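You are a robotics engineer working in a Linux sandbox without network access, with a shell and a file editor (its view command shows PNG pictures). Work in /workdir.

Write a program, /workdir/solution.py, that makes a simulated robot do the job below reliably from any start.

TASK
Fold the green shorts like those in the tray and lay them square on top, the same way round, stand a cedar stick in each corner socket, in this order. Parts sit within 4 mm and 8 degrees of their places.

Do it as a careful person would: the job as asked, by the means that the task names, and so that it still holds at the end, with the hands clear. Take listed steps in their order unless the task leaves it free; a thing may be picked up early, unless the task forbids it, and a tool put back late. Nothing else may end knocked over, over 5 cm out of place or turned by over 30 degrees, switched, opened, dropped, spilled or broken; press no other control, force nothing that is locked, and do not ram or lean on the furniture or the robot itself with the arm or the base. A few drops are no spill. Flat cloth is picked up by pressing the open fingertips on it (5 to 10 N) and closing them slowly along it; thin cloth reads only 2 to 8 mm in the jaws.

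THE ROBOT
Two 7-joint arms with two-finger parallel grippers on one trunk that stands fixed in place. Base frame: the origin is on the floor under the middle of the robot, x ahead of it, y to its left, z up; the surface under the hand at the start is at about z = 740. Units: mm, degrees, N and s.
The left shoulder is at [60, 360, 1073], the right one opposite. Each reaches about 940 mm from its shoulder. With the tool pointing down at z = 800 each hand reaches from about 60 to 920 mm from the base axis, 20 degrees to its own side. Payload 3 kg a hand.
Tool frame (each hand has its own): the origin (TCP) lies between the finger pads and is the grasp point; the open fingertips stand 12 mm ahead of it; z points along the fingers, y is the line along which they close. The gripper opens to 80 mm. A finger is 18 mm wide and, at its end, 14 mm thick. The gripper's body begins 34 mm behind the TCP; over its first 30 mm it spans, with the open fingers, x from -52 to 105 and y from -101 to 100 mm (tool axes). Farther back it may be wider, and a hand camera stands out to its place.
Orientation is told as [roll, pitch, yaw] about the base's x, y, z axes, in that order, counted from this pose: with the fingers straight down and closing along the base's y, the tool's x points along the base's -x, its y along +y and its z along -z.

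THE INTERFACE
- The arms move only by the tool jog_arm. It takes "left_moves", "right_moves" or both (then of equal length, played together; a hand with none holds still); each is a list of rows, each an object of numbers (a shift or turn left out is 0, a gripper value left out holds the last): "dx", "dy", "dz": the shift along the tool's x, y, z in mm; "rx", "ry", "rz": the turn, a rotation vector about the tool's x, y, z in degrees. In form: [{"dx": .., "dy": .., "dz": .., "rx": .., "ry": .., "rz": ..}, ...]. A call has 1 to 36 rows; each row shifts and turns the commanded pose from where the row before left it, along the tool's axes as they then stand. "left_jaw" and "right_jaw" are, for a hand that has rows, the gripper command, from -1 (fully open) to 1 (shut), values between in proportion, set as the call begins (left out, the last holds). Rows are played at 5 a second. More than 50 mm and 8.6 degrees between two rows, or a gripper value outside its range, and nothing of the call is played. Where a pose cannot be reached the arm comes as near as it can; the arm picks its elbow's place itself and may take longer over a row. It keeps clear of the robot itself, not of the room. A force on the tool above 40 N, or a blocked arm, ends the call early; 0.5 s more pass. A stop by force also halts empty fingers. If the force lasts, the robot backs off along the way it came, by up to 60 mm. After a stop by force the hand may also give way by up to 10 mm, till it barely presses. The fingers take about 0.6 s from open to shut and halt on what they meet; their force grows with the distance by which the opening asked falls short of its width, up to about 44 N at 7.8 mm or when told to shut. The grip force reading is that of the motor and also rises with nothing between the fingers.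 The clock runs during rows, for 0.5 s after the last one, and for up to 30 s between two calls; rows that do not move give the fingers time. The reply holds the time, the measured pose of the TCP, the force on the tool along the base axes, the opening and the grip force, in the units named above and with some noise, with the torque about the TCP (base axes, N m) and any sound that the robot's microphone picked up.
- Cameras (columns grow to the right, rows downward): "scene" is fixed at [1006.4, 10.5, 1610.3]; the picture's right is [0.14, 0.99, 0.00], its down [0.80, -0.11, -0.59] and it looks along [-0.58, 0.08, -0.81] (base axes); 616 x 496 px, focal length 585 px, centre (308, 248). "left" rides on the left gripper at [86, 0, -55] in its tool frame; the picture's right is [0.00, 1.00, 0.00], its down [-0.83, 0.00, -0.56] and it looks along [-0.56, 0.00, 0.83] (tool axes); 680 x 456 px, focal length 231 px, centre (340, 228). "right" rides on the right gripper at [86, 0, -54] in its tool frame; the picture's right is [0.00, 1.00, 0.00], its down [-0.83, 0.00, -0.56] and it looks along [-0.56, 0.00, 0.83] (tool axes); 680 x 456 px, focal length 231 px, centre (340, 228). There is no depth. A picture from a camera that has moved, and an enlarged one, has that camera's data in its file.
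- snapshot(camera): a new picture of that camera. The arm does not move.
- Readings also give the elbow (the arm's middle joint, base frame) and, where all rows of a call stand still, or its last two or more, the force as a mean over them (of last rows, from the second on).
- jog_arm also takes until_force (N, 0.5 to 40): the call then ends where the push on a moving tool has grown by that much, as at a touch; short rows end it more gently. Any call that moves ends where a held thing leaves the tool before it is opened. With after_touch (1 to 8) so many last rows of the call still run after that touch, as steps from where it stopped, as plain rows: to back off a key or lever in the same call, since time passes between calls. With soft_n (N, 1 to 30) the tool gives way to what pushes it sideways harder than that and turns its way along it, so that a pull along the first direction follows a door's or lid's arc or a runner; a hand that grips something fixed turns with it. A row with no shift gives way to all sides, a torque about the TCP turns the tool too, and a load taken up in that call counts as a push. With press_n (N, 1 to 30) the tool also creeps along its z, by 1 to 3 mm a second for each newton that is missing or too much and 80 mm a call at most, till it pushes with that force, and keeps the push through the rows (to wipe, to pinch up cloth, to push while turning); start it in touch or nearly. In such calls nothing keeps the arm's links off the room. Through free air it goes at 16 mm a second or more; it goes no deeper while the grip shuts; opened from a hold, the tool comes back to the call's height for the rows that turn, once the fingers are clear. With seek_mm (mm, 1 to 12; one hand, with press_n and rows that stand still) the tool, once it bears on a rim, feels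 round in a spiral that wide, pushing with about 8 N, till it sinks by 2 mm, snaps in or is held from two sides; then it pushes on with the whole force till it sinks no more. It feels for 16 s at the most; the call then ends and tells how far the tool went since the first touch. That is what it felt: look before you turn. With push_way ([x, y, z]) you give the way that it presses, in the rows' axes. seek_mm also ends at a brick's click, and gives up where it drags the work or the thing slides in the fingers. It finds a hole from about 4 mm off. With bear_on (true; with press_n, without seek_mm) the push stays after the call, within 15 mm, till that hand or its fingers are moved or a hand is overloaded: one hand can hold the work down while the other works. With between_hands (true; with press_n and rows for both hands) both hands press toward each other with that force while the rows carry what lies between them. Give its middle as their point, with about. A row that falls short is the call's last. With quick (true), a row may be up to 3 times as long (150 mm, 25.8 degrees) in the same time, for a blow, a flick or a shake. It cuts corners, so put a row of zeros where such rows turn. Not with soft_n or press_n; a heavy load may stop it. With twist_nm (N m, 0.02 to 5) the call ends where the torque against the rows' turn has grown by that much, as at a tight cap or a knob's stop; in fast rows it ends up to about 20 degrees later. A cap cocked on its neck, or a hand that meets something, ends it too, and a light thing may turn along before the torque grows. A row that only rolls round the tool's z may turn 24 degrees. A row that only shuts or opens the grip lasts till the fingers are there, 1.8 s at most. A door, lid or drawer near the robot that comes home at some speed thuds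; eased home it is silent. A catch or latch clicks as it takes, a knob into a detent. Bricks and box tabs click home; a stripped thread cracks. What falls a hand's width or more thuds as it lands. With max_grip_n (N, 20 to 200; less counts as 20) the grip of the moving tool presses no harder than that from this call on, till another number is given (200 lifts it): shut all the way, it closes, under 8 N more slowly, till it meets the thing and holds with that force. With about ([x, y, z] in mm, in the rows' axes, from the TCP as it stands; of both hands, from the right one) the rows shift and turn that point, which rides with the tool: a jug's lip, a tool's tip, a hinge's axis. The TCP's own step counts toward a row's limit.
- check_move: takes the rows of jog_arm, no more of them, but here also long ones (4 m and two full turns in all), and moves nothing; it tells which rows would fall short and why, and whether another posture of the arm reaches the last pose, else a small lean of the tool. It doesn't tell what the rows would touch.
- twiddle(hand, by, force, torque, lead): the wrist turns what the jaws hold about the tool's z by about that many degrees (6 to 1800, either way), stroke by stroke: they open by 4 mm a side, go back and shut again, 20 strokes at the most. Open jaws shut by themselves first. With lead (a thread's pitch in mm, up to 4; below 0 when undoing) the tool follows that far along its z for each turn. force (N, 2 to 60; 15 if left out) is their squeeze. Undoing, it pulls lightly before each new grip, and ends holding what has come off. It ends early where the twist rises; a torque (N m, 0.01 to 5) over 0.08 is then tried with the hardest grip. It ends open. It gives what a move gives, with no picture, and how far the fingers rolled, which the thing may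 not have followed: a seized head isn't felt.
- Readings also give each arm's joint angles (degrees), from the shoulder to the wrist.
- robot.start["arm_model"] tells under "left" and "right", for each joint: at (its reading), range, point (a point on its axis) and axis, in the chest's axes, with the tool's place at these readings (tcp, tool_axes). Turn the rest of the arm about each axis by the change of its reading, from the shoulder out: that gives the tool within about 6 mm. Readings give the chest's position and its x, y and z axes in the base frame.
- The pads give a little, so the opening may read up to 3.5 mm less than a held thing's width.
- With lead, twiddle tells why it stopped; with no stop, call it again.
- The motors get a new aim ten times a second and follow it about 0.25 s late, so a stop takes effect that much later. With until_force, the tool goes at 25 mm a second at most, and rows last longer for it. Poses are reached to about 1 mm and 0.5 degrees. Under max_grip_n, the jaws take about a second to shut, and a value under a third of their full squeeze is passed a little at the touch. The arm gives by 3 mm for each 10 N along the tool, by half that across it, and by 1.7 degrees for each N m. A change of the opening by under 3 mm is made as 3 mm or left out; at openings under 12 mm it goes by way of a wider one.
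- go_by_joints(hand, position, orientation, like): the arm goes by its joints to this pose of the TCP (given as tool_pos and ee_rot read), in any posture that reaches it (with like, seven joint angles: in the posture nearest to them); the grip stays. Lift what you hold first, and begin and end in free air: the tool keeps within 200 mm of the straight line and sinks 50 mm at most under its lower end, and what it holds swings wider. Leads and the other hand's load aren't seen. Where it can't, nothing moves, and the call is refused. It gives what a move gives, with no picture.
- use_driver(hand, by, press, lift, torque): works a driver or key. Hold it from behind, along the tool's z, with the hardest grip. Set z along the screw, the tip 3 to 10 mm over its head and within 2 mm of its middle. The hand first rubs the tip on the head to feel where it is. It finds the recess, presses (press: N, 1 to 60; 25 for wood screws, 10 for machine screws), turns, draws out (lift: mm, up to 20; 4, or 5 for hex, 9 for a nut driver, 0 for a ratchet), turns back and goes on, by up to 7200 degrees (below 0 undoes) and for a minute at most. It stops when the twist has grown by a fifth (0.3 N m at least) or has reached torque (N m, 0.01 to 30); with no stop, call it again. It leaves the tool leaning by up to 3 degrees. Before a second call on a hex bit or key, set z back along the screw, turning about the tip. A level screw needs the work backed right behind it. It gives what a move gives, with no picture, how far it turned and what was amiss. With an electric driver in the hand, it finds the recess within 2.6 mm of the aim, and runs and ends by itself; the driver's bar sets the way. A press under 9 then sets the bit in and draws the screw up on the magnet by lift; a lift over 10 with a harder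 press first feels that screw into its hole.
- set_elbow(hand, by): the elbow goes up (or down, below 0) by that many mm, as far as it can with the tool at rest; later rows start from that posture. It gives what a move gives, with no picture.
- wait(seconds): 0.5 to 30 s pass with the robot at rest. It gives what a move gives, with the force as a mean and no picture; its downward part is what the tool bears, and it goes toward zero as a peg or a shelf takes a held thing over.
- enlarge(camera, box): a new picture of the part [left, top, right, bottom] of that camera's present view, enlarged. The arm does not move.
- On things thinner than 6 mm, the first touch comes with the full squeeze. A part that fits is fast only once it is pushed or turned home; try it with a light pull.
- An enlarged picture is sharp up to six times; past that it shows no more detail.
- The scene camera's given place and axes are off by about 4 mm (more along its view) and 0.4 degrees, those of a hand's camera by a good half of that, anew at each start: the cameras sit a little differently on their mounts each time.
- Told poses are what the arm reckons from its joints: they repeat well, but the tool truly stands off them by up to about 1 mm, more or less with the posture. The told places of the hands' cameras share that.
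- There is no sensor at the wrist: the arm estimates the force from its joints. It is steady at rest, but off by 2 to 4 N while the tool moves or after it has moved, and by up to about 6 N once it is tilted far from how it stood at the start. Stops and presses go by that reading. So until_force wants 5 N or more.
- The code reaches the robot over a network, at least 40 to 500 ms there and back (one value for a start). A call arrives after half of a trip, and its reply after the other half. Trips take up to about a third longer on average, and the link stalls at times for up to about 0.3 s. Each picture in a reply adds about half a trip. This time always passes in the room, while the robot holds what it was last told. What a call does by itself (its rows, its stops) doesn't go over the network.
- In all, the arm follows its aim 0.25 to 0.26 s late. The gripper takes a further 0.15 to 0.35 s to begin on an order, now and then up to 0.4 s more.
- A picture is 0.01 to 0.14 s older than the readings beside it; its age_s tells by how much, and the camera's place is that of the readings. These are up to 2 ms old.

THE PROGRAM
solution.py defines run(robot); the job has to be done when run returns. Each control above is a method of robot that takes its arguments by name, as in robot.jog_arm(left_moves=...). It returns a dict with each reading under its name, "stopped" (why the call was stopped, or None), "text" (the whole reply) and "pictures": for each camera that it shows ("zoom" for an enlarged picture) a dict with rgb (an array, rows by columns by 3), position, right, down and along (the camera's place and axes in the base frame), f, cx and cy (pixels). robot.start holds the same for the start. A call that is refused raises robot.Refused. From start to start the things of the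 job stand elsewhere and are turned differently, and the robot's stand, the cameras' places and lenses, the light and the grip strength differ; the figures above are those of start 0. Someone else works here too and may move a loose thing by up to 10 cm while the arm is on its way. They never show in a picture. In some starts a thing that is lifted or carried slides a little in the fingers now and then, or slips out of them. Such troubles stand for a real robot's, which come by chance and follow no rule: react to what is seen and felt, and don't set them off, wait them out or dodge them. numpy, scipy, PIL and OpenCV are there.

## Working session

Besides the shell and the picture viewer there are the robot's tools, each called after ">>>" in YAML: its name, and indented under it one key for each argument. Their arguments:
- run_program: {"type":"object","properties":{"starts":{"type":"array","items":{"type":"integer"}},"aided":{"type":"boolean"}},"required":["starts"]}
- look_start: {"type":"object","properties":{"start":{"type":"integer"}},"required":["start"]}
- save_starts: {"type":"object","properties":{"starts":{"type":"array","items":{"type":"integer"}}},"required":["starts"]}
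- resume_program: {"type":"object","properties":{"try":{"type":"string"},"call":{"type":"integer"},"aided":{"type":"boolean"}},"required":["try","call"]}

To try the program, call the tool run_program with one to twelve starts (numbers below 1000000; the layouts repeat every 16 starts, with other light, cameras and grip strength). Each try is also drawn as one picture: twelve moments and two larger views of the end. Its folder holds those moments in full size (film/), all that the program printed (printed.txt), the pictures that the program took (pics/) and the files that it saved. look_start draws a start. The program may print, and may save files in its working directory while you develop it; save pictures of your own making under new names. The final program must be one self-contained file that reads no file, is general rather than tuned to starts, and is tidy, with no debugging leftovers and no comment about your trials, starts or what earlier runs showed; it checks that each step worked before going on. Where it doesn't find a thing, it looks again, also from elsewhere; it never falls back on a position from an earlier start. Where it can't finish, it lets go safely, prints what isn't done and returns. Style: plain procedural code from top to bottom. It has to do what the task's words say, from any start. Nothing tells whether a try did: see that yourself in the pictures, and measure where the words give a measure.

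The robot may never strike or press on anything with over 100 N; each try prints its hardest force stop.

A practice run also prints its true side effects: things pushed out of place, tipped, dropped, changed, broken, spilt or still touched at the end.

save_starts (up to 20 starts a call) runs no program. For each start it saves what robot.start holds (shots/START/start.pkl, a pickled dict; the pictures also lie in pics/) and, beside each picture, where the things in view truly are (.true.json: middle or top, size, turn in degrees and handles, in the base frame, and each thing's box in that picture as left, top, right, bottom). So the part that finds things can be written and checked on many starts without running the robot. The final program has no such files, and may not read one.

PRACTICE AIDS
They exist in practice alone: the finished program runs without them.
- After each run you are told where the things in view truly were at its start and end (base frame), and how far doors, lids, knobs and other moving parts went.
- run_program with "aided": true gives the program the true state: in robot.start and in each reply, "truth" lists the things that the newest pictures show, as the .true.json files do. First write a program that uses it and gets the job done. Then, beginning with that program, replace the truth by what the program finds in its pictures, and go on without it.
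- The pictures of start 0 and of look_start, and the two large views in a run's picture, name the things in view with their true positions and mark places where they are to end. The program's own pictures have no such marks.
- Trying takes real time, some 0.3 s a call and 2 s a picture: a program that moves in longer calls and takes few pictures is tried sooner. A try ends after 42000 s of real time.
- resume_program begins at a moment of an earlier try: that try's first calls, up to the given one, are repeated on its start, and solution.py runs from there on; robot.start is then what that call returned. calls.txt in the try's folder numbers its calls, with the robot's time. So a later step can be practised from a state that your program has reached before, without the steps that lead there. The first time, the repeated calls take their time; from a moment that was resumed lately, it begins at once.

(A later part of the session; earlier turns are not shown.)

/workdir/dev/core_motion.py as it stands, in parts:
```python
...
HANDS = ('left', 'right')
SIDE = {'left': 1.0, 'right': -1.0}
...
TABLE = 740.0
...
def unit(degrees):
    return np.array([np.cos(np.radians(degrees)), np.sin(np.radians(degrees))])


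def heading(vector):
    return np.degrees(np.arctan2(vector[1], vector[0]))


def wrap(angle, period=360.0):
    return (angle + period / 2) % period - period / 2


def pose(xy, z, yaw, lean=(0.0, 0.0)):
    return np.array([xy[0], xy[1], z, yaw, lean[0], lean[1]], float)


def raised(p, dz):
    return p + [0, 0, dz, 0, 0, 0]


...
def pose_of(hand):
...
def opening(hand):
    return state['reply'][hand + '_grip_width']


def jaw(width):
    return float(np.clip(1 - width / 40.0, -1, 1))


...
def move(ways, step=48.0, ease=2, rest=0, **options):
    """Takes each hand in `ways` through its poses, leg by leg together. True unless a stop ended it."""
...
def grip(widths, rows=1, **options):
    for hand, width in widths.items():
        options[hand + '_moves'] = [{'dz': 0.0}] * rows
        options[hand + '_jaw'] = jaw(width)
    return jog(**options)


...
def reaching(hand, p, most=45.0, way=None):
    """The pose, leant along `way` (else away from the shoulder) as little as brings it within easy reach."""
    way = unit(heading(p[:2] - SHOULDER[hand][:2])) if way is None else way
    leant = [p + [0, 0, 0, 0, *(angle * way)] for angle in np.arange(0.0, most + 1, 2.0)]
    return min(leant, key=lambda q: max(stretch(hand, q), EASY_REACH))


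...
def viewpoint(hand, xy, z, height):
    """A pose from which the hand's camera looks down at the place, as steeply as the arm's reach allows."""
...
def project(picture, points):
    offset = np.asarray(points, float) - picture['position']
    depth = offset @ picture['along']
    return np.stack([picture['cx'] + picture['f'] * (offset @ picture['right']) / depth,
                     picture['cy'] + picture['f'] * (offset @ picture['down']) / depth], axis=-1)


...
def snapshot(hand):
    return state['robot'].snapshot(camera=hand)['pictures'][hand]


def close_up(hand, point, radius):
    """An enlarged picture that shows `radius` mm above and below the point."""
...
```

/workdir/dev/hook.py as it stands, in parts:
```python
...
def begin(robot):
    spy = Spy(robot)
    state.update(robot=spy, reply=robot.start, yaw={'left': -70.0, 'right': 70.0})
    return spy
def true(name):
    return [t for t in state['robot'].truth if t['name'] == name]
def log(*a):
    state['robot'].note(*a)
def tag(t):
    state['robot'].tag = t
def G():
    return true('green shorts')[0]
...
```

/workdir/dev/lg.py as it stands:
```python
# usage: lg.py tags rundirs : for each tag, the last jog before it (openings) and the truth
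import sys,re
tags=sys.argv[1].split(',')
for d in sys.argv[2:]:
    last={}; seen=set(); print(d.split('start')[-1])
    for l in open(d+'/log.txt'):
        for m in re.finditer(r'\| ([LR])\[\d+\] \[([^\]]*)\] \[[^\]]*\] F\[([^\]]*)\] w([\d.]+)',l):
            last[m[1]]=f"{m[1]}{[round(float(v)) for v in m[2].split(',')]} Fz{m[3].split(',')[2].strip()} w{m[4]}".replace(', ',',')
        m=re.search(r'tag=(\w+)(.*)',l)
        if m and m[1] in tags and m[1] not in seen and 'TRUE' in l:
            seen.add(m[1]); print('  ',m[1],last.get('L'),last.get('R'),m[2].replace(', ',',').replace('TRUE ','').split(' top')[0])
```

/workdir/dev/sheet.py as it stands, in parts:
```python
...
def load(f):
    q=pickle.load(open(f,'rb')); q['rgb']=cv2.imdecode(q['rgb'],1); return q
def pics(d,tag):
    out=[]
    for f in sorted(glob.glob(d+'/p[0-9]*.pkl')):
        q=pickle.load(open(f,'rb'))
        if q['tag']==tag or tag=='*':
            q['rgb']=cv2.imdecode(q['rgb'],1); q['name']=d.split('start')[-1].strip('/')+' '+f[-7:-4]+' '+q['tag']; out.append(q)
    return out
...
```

View /workdir/tmp/s.png

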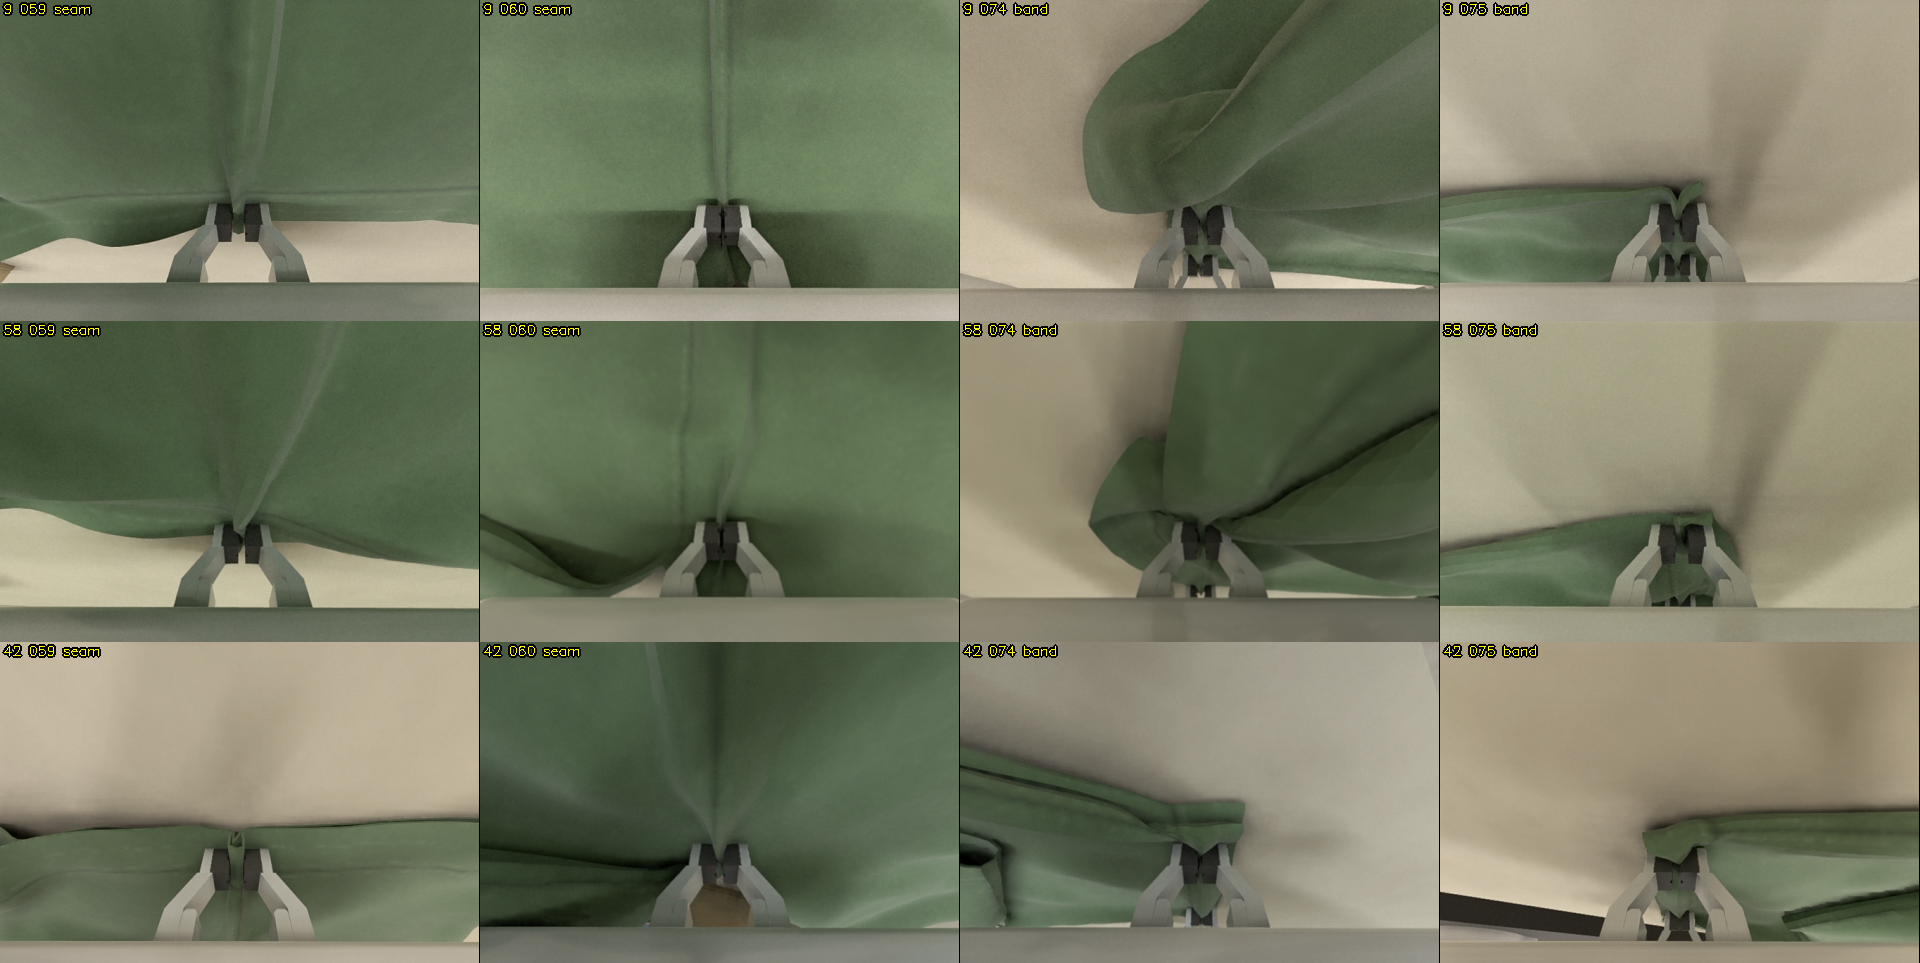

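```bash
cd /workdir
python3 dev/sheet.py tmp/s.png 5 390 aim:2,near:1,in:1,shut:1,shut:0 runs/009_start{43,25,27,9}; python3 dev/lg.py near,in,shut runs/009_start{43,25,27} | cut -c1-170; for k in 43 25; do grep -A4 'tag=near' runs/009_start$k/log.txt | tail -5 | cut -c1-230; done;  grep -h 'STOP' runs/009_start{10,58,31,42}/log.txt | grep -v until_force | cut -c1-330
```

```text
43
   near L[422,203,1412] Fz-2.3 w5.0 R[437,-9,1056] Fz1.6 w79.9  H[[433,120,1033],[450,214,1039]] W[[357,280,1163],[435,172,1176]] N[490,249,1252]
   in L[422,203,1412] Fz-2.3 w5.0 R[432,128,1055] Fz1.4 w79.9  H[[438,137,1031],[449,215,1039]] W[[356,278,1163],[438,174,1176]] N[490,252,1253]
   shut L[422,203,1412] Fz-2.3 w5.0 R[433,128,1055] Fz1.5 w2.9  H[[424,120,1029],[451,217,1039]] W[[355,278,1163],[437,176,1176]] N[490,253,1253]
25
   near L[422,200,1410] Fz-3.0 w4.3 R[398,5,1052] Fz-2.8 w79.9  H[[406,133,1029],[411,202,1037]] W[[432,291,1163],[441,163,1175]] N[524,227,1272]
   in L[422,200,1410] Fz-3.0 w4.3 R[406,140,1051] Fz-3.3 w79.9  H[[397,136,1029],[414,206,1038]] W[[440,291,1163],[437,162,1175]] N[526,221,1273]
   shut L[422,200,1410] Fz-3.0 w4.3 R[406,141,1050] Fz-3.6 w2.9  H[[409,133,1022],[416,206,1037]] W[[439,292,1163],[437,163,1175]] N[527,222,1274]
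27
   near L[423,200,1410] Fz-2.2 w3.8 R[426,-25,1062] Fz-1.3 w80.0  H[[435,106,1040],[438,207,1048]] W[[355,276,1172],[435,161,1185]] N[490,253,1260]
   in L[423,200,1410] Fz-2.2 w3.8 R[435,114,1061] Fz-1.9 w80.0  H[[445,121,1038],[438,210,1048]] W[[354,275,1172],[440,163,1185]] N[490,255,1261]
   shut L[423,200,1410] Fz-2.2 w3.8 R[435,114,1061] Fz-1.9 w1.8  H[[434,115,1039],[438,207,1048]] W[[354,274,1172],[435,163,1185]] N[489,254,1260]
46 t=88.6 snapshot {'camera': 'left'} tag=near TRUE H[[398, -182, 1638], [453, -152, 955]] W[[414, -284, 965], [387, -122, 1183]] N[310, -240, 1101] top1651.0 open0.12
47 t=90.8 jog_arm {} | L[5] [453.3, -159.9, 976.5] [168.1, -89.8, 101.9] F[-2.8, 1.6, -1.8] w79.9 q[42, 22, -1, 125, 126, 69, -154]
48 t=90.8 snapshot {'camera': 'left'} tag=in TRUE H[[398, -182, 1638], [437, -180, 951]] W[[421, -286, 965], [387, -122, 1183]] N[316, -243, 1101] top1651.0 open0.12
49 t=93.6 jog_arm {'left_jaw': 1.0} | L[1] [453.1, -159.8, 976.5] [1.6, -89.9, -91.5] F[-2.7, 1.1, -1.6] w0.0 q[42, 22, -1, 125, 126, 69, -154]
50 t=93.6 snapshot {'camera': 'left'} tag=shut TRUE H[[398, -182, 1638], [436, -181, 946]] W[[420, -283, 965], [379, -122, 1183]] N[313, -247, 1101] top1651.0 open0.12
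41 t=69.7 snapshot {'camera': 'left'} tag=near TRUE H[[378, -185, 1638], [449, -121, 953]] W[[461, -242, 968], [330, -184, 1190]] N[374, -313, 1107] top1645.0 open0.11
42 t=71.6 jog_arm {} | L[5] [448.0, -128.8, 975.1] [117.8, -90.0, 152.0] F[2.2, -0.7, 0.4] w79.9 q[44, 19, -6, 129, 125, 73, -154]
43 t=71.6 snapshot {'camera': 'left'} tag=in TRUE H[[378, -185, 1638], [495, -153, 952]] W[[463, -254, 969], [343, -162, 1190]] N[360, -299, 1106] top1645.0 open0.12
44 t=73.8 jog_arm {'left_jaw': 1.0} | L[1] [448.1, -128.7, 975.0] [98.5, -90.0, 171.3] F[2.2, -0.8, 0.3] w0.0 q[44, 19, -6, 129, 125, 73, -154]
45 t=73.8 snapshot {'camera': 'left'} tag=shut TRUE H[[378, -185, 1638], [475, -138, 951]] W[[458, -249, 968], [336, -164, 1191]] N[357, -299, 1106] top1645.0 open0.11
98 t=163.4 jog_arm {} | L[31] [647.4, 19.8, 958.3] [3.8, -3.1, -147.2] F[1.2, 3.3, 3.2] w0.0 q[154, -65, -99, 91, -62, 76, -86] | R[31] [646.5, -110.0, 952.6] [3.0, -2.5, 6.7] F[-2.4, -2.0, -0.3] w0.0 q[28, 21, -5, 108, 6, 47, 11] STOP stopped in row 3 (left hand): the force on the tool passed its limit at 47 N (th
3 t=7.3 jog_arm {} | R[20] [355.7, 99.5, 900.4] [-0.2, 0.1, -28.4] F[2.6, -0.1, -3.1] w0.0 q[38, 14, 18, 127, -7, 38, 90] STOP stopped in row 4 (right hand): the held thing left the tool; the commanded pose  !! stopped in row 4 (right hand): the held thing left the tool; the commanded pose is now the measured one
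96 t=193.7 jog_arm {'right_jaw': 0.1, 'left_jaw': 0.1} | L[22] [612.2, 107.0, 960.4] [-0.3, -4.8, -130.7] F[-2.6, -2.4, 0.1] w35.9 q[138, -57, -98, 107, -55, 72, -73] | R[22] [666.4, -71.7, 971.3] [-0.1, 4.4, -1.6] F[1.8, -2.4, -2.9] w36.3 q[35, 29, -12, 91, 8, 63, 21] STOP stopped in row 14 (left hand): the force on the tool pa
102 t=201.7 jog_arm {} | L[36] [634.2, 93.1, 950.0] [1.7, -6.2, -140.9] F[-2.6, -4.7, 0.5] w1.9 q[142, -61, -100, 102, -56, 73, -84] | R[36] [668.1, -87.0, 955.7] [2.8, 2.6, -7.1] F[1.0, -4.3, -2.7] w0.0 q[34, 28, -12, 97, 11, 56, 24] STOP stopped in row 5 (left hand): the force on the tool passed its limit at 63 N (th
103 t=205.9 jog_arm {} | L[32] [356.2, 296.3, 1160.6] [2.8, -7.9, -94.6] F[-0.5, -1.6, 1.9] w0.0 q[72, -73, -39, 146, -34, 92, -43] | R[32] [374.6, 209.8, 1153.8] [2.8, -8.4, 82.9] F[1.1, -1.1, -0.7] w0.0 q[49, 12, 10, 92, 3, 68, -24] STOP stopped in row 17 (left hand): the force on the tool passed its limit at 46 N (t
67 t=116.2 jog_arm {} | L[22] [534.5, 119.8, 992.5] [-0.3, 9.8, -44.1] F[-0.5, 1.1, -0.9] w50.1 q[-9, 9, 38, 119, -9, 63, -10] | R[22] [558.8, -45.5, 966.4] [-0.6, 3.3, 30.0] F[0.5, -0.3, 1.8] w49.5 q[16, 15, 16, 113, -6, 54, 6] STOP stopped in row 16 (right hand): the force on the tool passed its limit at 43 N (
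```

View /workdir/tmp/s.png

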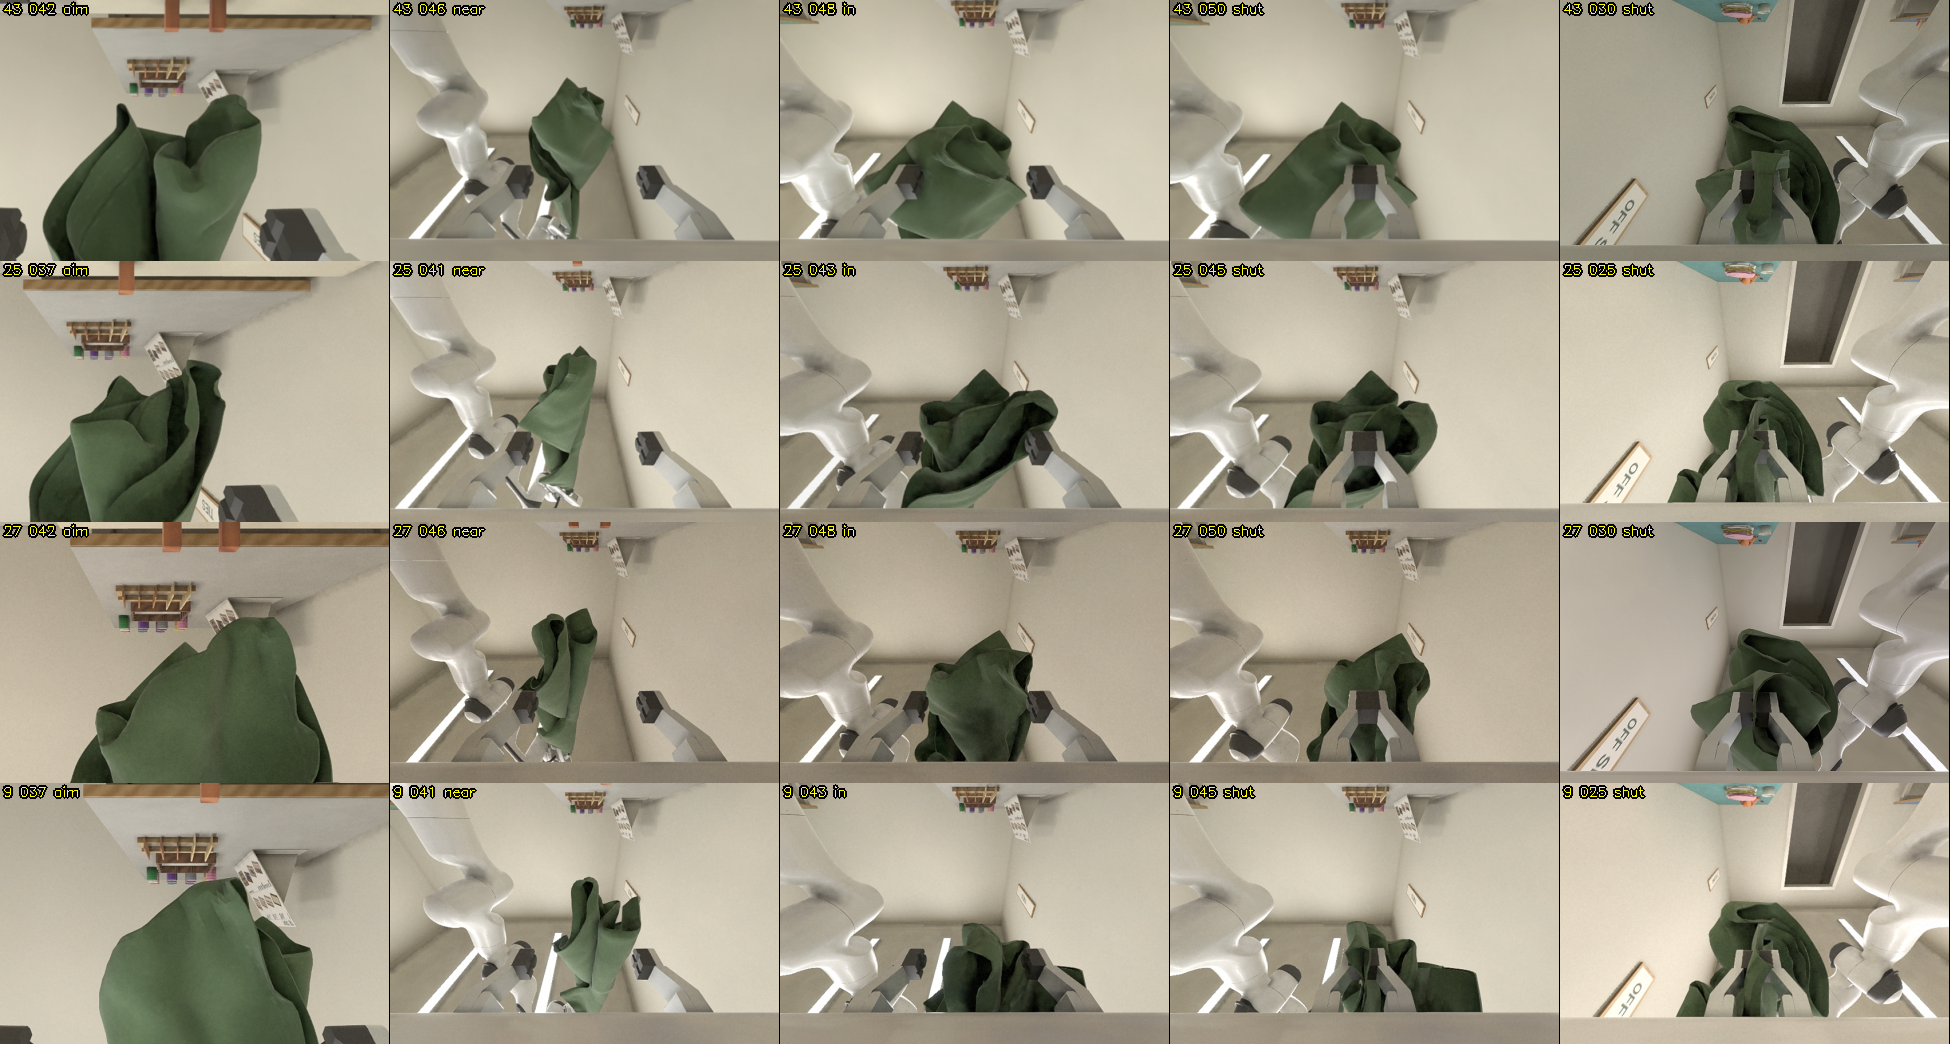

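```bash
cd /workdir; cat > dev/qs.py <<'E'
import sys,re
h=sys.argv[2]; last=None
for l in open(sys.argv[1]+'/log.txt'):
    m=re.search(r'\| '+h+r'\[(\d+)\] \[([^\]]*)\] \[([^\]]*)\] F\[[^\]]*\] w[\d.]+ q\[([^\]]*)\]',l)
    if m:
        q=[int(v) for v in m[4].split(',')]
        if last is None or max(abs(a-b) for a,b in zip(q[:6],last[:6]))>12:
            print(l.split()[0],l.split()[1],m[1],[round(float(v)) for v in m[2].split(',')],[round(float(v)) for v in m[3].split(',')],q); last=q
E
python3 dev/qs.py runs/009_start58 L | head -32; python3 dev/qs.py runs/009_start58 R | head -22
```

```text
6 t=15.9 17 [624, 314, 774] [0, 0, 0] [4, 32, 0, 122, 0, 25, 5]
8 t=23.9 22 [422, 202, 1410] [0, 0, 0] [9, -18, 9, 86, 3, 111, 20]
12 t=27.6 5 [422, 202, 1410] [0, 0, -90] [22, -18, 0, 86, 0, 111, -66]
26 t=44.1 18 [419, 10, 1350] [0, -45, -90] [31, -24, 0, 115, 40, 67, -66]
28 t=48.7 13 [400, 37, 1030] [0, -56, -90] [43, -16, -9, 151, 82, 41, -121]
38 t=60.0 4 [511, 37, 1030] [0, -56, -90] [39, 0, -14, 133, 77, 50, -121]
40 t=62.0 6 [354, -63, 987] [99, -90, 171] [45, 3, -6, 151, 126, 74, -160]
42 t=63.8 5 [394, -164, 983] [-86, -90, -4] [51, 16, -4, 132, 132, 69, -156]
46 t=77.2 34 [676, 538, 1269] [0, 0, -90] [2, 21, -26, 62, 9, 98, -111]
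50 t=82.2 19 [280, 537, 861] [0, 0, -90] [5, -26, -60, 173, -51, 30, -95]
52 t=88.4 15 [553, 259, 1117] [0, 22, -12] [20, 4, -8, 102, 0, 94, 0]
55 t=93.3 16 [651, 262, 771] [0, -10, 8] [18, 36, -8, 121, 5, 13, 15]
61 t=106.5 17 [681, 43, 1204] [0, -10, 8] [33, 21, -5, 71, -3, 78, 35]
65 t=111.0 17 [649, 272, 770] [0, -10, 8] [14, 35, -5, 121, 0, 13, 17]
67 t=117.0 17 [607, 146, 1067] [0, 22, -21] [25, 21, -5, 87, 1, 92, -1]
70 t=120.7 13 [646, 270, 774] [0, -8, -93] [0, 36, 6, 116, 8, 28, -94]
76 t=136.3 26 [714, -66, 1276] [30, -8, -92] [22, 29, 19, 58, -22, 65, -48]
80 t=140.7 16 [501, -66, 1036] [0, -8, -90] [15, 11, 28, 112, 0, 52, -46]
84 t=145.0 16 [747, -66, 812] [6, -8, -90] [21, 64, 16, 59, -13, 48, -54]
88 t=150.4 14 [450, 250, 1050] [0, 0, -45] [3, -24, 11, 146, 5, 57, -33]
91 t=156.4 20 [648, 33, 952] [-3, -6, -136] [156, -64, -102, 88, -57, 80, -78]
100 t=169.6 20 [543, 124, 1118] [0, 22, -26] [144, -31, -102, 93, -23, 101, 20]
103 t=173.9 16 [511, 85, 774] [0, 0, -124] [144, -62, -115, 123, -77, 55, -45]
109 t=183.4 22 [699, -32, 1084] [14, -4, -98] [163, -64, -92, 76, -73, 81, -36]
1 t=3.2 12 [354, -73, 785] [0, 0, -25] [25, 17, 14, 151, -21, 12, 85]
3 t=9.1 17 [449, -520, 785] [0, 0, 0] [-10, 17, -9, 150, 12, 12, -31]
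5 t=11.9 5 [450, -521, 936] [0, 0, 0] [-7, -8, -15, 151, -3, 37, -20]
6 t=15.9 17 [419, -16, 1029] [0, -56, 90] [55, -12, -19, 146, 82, 39, -121]
18 t=33.8 4 [529, -17, 1028] [0, -56, 90] [49, 4, -23, 129, 78, 50, -120]
20 t=35.8 6 [418, 0, 1052] [-72, -90, 162] [48, -4, -22, 149, 111, 73, -148]
22 t=37.6 5 [420, 134, 1053] [150, -90, -60] [55, 7, -13, 134, 125, 66, -148]
26 t=44.1 18 [403, -202, 1629] [-32, -14, 94] [19, -13, 2, 53, 2, 105, -66]
34 t=54.0 5 [403, -202, 1628] [13, 33, -131] [34, -14, -5, 53, -3, 105, -198]
36 t=58.4 18 [403, -202, 1628] [35, 0, -65] [0, -14, 13, 53, 9, 105, 85]
46 t=77.2 34 [676, 1, 1270] [-12, -7, 91] [33, 24, -5, 59, 2, 82, -60]
50 t=82.2 19 [281, 2, 860] [0, 0, 90] [48, 3, 9, 151, -2, 24, -29]
52 t=88.4 15 [430, -150, 1049] [0, 0, 90] [41, -20, -11, 143, -4, 56, -56]
55 t=93.3 16 [426, 231, 766] [0, 25, -172] [63, 47, -5, 98, -41, 24, -90]
61 t=106.5 17 [472, 15, 1124] [0, 25, -172] [45, -9, 0, 127, -22, 43, -128]
65 t=111.0 17 [424, 242, 766] [0, 25, -172] [61, 48, -2, 96, -44, 26, -88]
67 t=117.0 17 [469, -100, 1001] [0, 0, 90] [35, -5, -2, 136, 0, 49, -57]
70 t=120.7 13 [639, 128, 773] [0, -8, 87] [39, 58, 0, 74, 9, 42, -54]
76 t=136.3 26 [714, -207, 1276] [-4, -8, 90] [19, 23, -12, 58, 12, 94, -80]
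80 t=140.7 16 [502, -211, 1035] [0, -8, 90] [24, -12, -7, 139, 7, 51, -77]
84 t=145.0 16 [746, -209, 812] [0, -8, 90] [17, 46, -7, 89, 19, 44, -91]
88 t=150.4 14 [693, -183, 1068] [0, 22, 16] [29, 40, -23, 60, 12, 103, -6]
```

```bash
cd /workdir
python3 - <<'E'
import pickle
for k in (9,11,10,15,4,0,2,3,6,12,8,7): print(k,pickle.load(open(f'/workdir/shots/{k}/start.pkl','rb'))['left_tool_pos'][0],end=', ')
E
cat > dev/e7.py <<'E'
VAR = VARS
def both(*pairs, **kw):
    return move({h: [p[h] for p in pairs] for h in pairs[0]}, **kw)
def pinch(ps, width, name, force=7, slow=False):
    move({h: [raised(p, 110), raised(p, 12)] for h, p in ps.items()}, **{h + '_jaw': jaw(width) for h in ps})
    grip({h: width for h in ps}, rows=6, press_n=force)
    grip({h: 0 for h in ps}, rows=2, press_n=force, max_grip_n=100 if slow else 200)
    tag(name); [snapshot(h) for h in ps]
def top(hand, xy, r, name, height=420, others={}):
    move({hand: [raised(pose_of(hand), 110), viewpoint(hand, np.array(xy), TABLE, height)], **others})
    tag(name); snapshot(hand); return close_up(hand, [xy[0], xy[1], TABLE], r)
def corners():
    c = np.array(G()['own_corners']); return c[:2], c[2:], np.array(G()['neck'])
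def run(robot):
    spy = begin(robot)
    width, force, slow = VAR.get(robot.start['left_tool_pos'][0], (40, 7, 0)); log('variant', width, force, slow)
    T0 = np.array(true('storage tray')[0]['centre'][:2]); B = np.array(true('folded blue shorts')[0]['centre'][:2]); xe = T0[0] - 320
    T = np.array([min(T0[0], 675), -170.0]) if T0[0] > 640 else T0
    shifted = np.any(T != T0); B = B + T - T0
    sticks = {tuple(t['centre']): t for t in true('cedar stick')}.values(); spots = [(max(T0[0] - 270, 450) + 70 * i, T0[1] - 335) for i in (3, 2, 1, 0)]
    for t in sorted(sticks, key=lambda t: t['centre'][1]):
        c = np.array(t['centre'])
        if c[1] - T[1] > 90 or shifted:
            p = pose(c, 787, wrap(t['yaw'], 90)); move({'right': [raised(p, 90), p]}, right_jaw=jaw(55)); grip({'right': 0})
            q = pose(spots.pop(0), 788, 0); move({'right': [raised(p, 75), raised(q, 75), q]}, ease=3); grip({'right': 55}); move({'right': [raised(q, 70)]})
    rest = pose((450, T[1] - 60), 1020, 60)
    xy = np.array(G()['centre'][:2]); way = unit(50); S = np.array([max(xe + 125, 450), T[1] + 300])
    move({'left': [pose(xy, 870, 0), pose(xy, 772, 0)], 'right': [rest, rest]}, left_jaw=jaw(70), right_jaw=-1)
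    grip({'left': 0})
    def trail(start, way, length, laid, yaw):
        marks = [(0, length + 25), (35, length - 35), (110, length - 65), (laid + 70, length - laid + 15)]
        return [reaching('left', pose(start + way * a, TABLE + h, yaw), 50) for a, h in marks]
    S1 = S + [0, 130]; path = trail(S1, unit(70), 400, 290, 0)
    move({'left': [pose(xy, 1130, 0), path[0]]}, ease=4); move({'left': path[1:]}, step=40, ease=3)
    grip({'left': 60})
    top('left', S1 + unit(70) * 130, 220, 'lay1')
    if shifted:
        ps = {h: pose(T0 + [-197.5, 110 * SIDE[h]], 772, -90 * SIDE[h]) for h in HANDS}
        move({h: [raised(p, 110), p] for h, p in ps.items()}, left_jaw=jaw(36), right_jaw=jaw(36)); grip({'left': 0, 'right': 0})
        move({h: [p + [*(T - T0), 0, 0, 0, 0]] for h, p in ps.items()}, step=20, ease=3); grip({'left': 36, 'right': 36})
        move({'left': [raised(pose_of('left'), 120)], 'right': [raised(pose_of('right'), 120)]})
        top('left', S1 + unit(70) * 130, 220, 'lay1b', others={'right': [rest, rest]})
    H, W, N = corners(); k = int(np.argmin(H[:, :2] @ unit(70))); axis = np.array(G()['centre'][:2]) - H[k, :2]; axis /= np.linalg.norm(axis)
    yaw = heading(axis); p = pose(H[k, :2] + axis * 28, 756, yaw)
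    pinch({'left': p}, 44, 'h1', force, slow)
    if opening('left') < 1: print('missed H1'); return
    path = trail(S, way, 680, 250, -20)
    move({'left': [pose(p[:2] + axis * 60, 1000, yaw), reaching('left', pose(p[:2] + axis * 100, 1400, -20), 50), path[0]]}, ease=5, rest=2); move({'left': path[1:]}, step=40, ease=3)
    top('right', S + way * 70, 170, 'lay2', 330)
    H, W, N = corners(); c = H[1 - k, :2]; axis = S + way * 300 - c; axis /= np.linalg.norm(axis)
    p = reaching('right', pose(c + axis * 28, 756, heading(axis)), 20, axis)
    pinch({'right': p}, 44, 'h2', force, slow)
    if opening('right') < 1: print('missed H2'); return
    yc = T[1] + 490; xn = max(xe + 315, 660)
    def hems(x, z):
        return {h: reaching(h, pose((x, yc + SIDE[h] * 285), z, -90 * SIDE[h]), 80) for h in HANDS}
    both({'left': pose_of('left') + [-40, 0, 60, -20, 0, 0], 'right': raised(p, 200)}, hems(xn - 100, 1290), hems(xn + 65, 1225), ease=4, rest=2)
    tag('stretched'); snapshot('left'); snapshot('right'); snapshot('scene')
    both(hems(xn + 35, 1150), hems(xn - 50, 1115), hems(xn - 300, 900), hems(xn - 385, 850), step=35, ease=3)
    grip({'left': 80, 'right': 80})
    aside = {'right': [raised(pose_of('right'), 150), pose((430, T[1] + 50), 1000, 90)]}
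    top('left', (xn - 170, yc), 270, 'flat', 480, aside)
    H, W, N = corners(); W = W[np.argsort(W[:, 1])][:, :2]; N = N[:2]
    if np.linalg.norm(W[1] - W[0]) < 300: print('waist not flat', W); return
    eu = (W[1] - W[0]) / np.linalg.norm(W[1] - W[0]); ev = np.array([-eu[1], eu[0]]); yaw = heading(eu) - 90
    ps = {h: pose(N + ev * 276 + SIDE[h] * eu * SEAM, 756, yaw - 90 * SIDE[h]) for h in HANDS}
    pinch(ps, width, 'seams', force, slow)
    xf = max(xe + 25, 400)
    def seams(x, z):
        return {h: reaching(h, pose((x, yc + SIDE[h] * (SEAM + 3)), z, -90 * SIDE[h], (15, 0)), 60 if z > 880 else 5, unit(0)) for h in HANDS}
    both({h: raised(p, 150) for h, p in ps.items()}, seams(xf + 130, 1080), seams(xf + 330, 1050), ease=4, rest=2)
    tag('crosshang'); snapshot('left'); snapshot('right'); snapshot('scene')
    both(seams(xf + 305, 990), seams(xf + 250, 935), seams(xf + 180, 900), seams(xf + 70, 815), seams(xf + 15, 770), step=30, ease=3)
    grip({'left': 44, 'right': 44})
    aside = {'right': [raised(pose_of('right'), 150), pose((430, T[1] + 50), 1000, 90)]}
    top('left', (xf + 140, yc), 270, 'crossed', 480, aside)
    H, W, N = corners(); W = W[np.argsort(W[:, 1])][:, :2]; N = N[:2]
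    eu = (W[1] - W[0]) / np.linalg.norm(W[1] - W[0]); ev = np.array([-eu[1], eu[0]]); yaw = heading(eu) - 90; span = 225
    ps = {'left': reaching('left', pose(N + ev * 20, 756, yaw, -ev * 10), 10, -ev), 'right': pose(N + ev * (20 + span), 758, yaw + 180, -ev * 38)}
    pinch(ps, width, 'spine', force, slow)
    def tent(x, y, z, roll=0.0):
        return {h: pose((x - (h == 'right') * span, y), z, 180 * (h == 'right'), (np.linalg.norm(ps[h][4:]), -roll)) for h in HANDS}
    xb = B[0] + 137 - 20; yb = B[1] + 156 - 20; x1 = min(xb, 670)
    both({h: raised(p, 200) for h, p in ps.items()}, tent(min(ps['left'][0], 720), yc - 60, 1130), tent(x1, yb - 150, 1135, 30), tent(x1, yb - 265, 1125, 55), ease=4, rest=2)
    tag('tent'); snapshot('left'); snapshot('right'); snapshot('scene')
    both(tent(x1, yb - 245, 1040, 55), tent(x1, yb - 170, 970, 50), tent((x1 + xb) / 2, yb - 60, 865, 35), tent(xb, yb, 812, 18), step=30, ease=3)
    tag('placed'); snapshot('left'); snapshot('right'); snapshot('scene')
    grip({'left': 44, 'right': 44})
    move({h: [raised(pose_of(h), 120)] for h in HANDS})
    top('right', B, 200, 'end', 420, {'left': [pose((550, 150), 1000, 0), pose((450, 250), 1050, 0)]})
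E
python3 - <<'E'
import sys,numpy as np,cv2; sys.path.insert(0,'/workdir/dev'); exec(open('/workdir/dev/core_motion.py').read())
from sheet import pics
out=[]
for k in (9,42,31):
    p=pics(f'/workdir/runs/009_start{k}','flat')[0]; g=[t for t in p['truth'] if 'neck' in t][0]; W=np.array(g['own_corners'][2:])[:,:2]; N=np.array(g['neck'][:2])
    eu=(W[1]-W[0])/np.linalg.norm(W[1]-W[0]); ev=np.array([-eu[1],eu[0]]); ev*=np.sign(ev@(np.array(g['centre'][:2])-N))
    u,v=np.meshgrid(np.arange(-350,350),np.arange(-50,520)); P=np.dstack([N[0]+eu[0]*u+ev[0]*v,N[1]+eu[1]*u+ev[1]*v,np.full(u.shape,744.)])
    px=project(p,P).astype(np.float32); im=cv2.remap(p['rgb'],px[...,0],px[...,1],1)[...,::-1].copy()
    for a in range(-300,301,100): cv2.line(im,(a+350,0),(a+350,570),(0,0,255),1)
    for a in range(0,501,100): cv2.line(im,(0,a+50),(700,a+50),(0,0,255),1)
    out.append(im)
cv2.imwrite('/workdir/tmp/s.png',cv2.resize(np.hstack(out),None,fx=.9,fy=.9))
E
```

```text
9 503.7, 11 508.6, 10 534.8, 15 502.1, 4 499.5, 0 452.5, 2 542.3, 3 614.7, 6 619.5, 12 516.3, 8 638.5, 7 551.8, 
```

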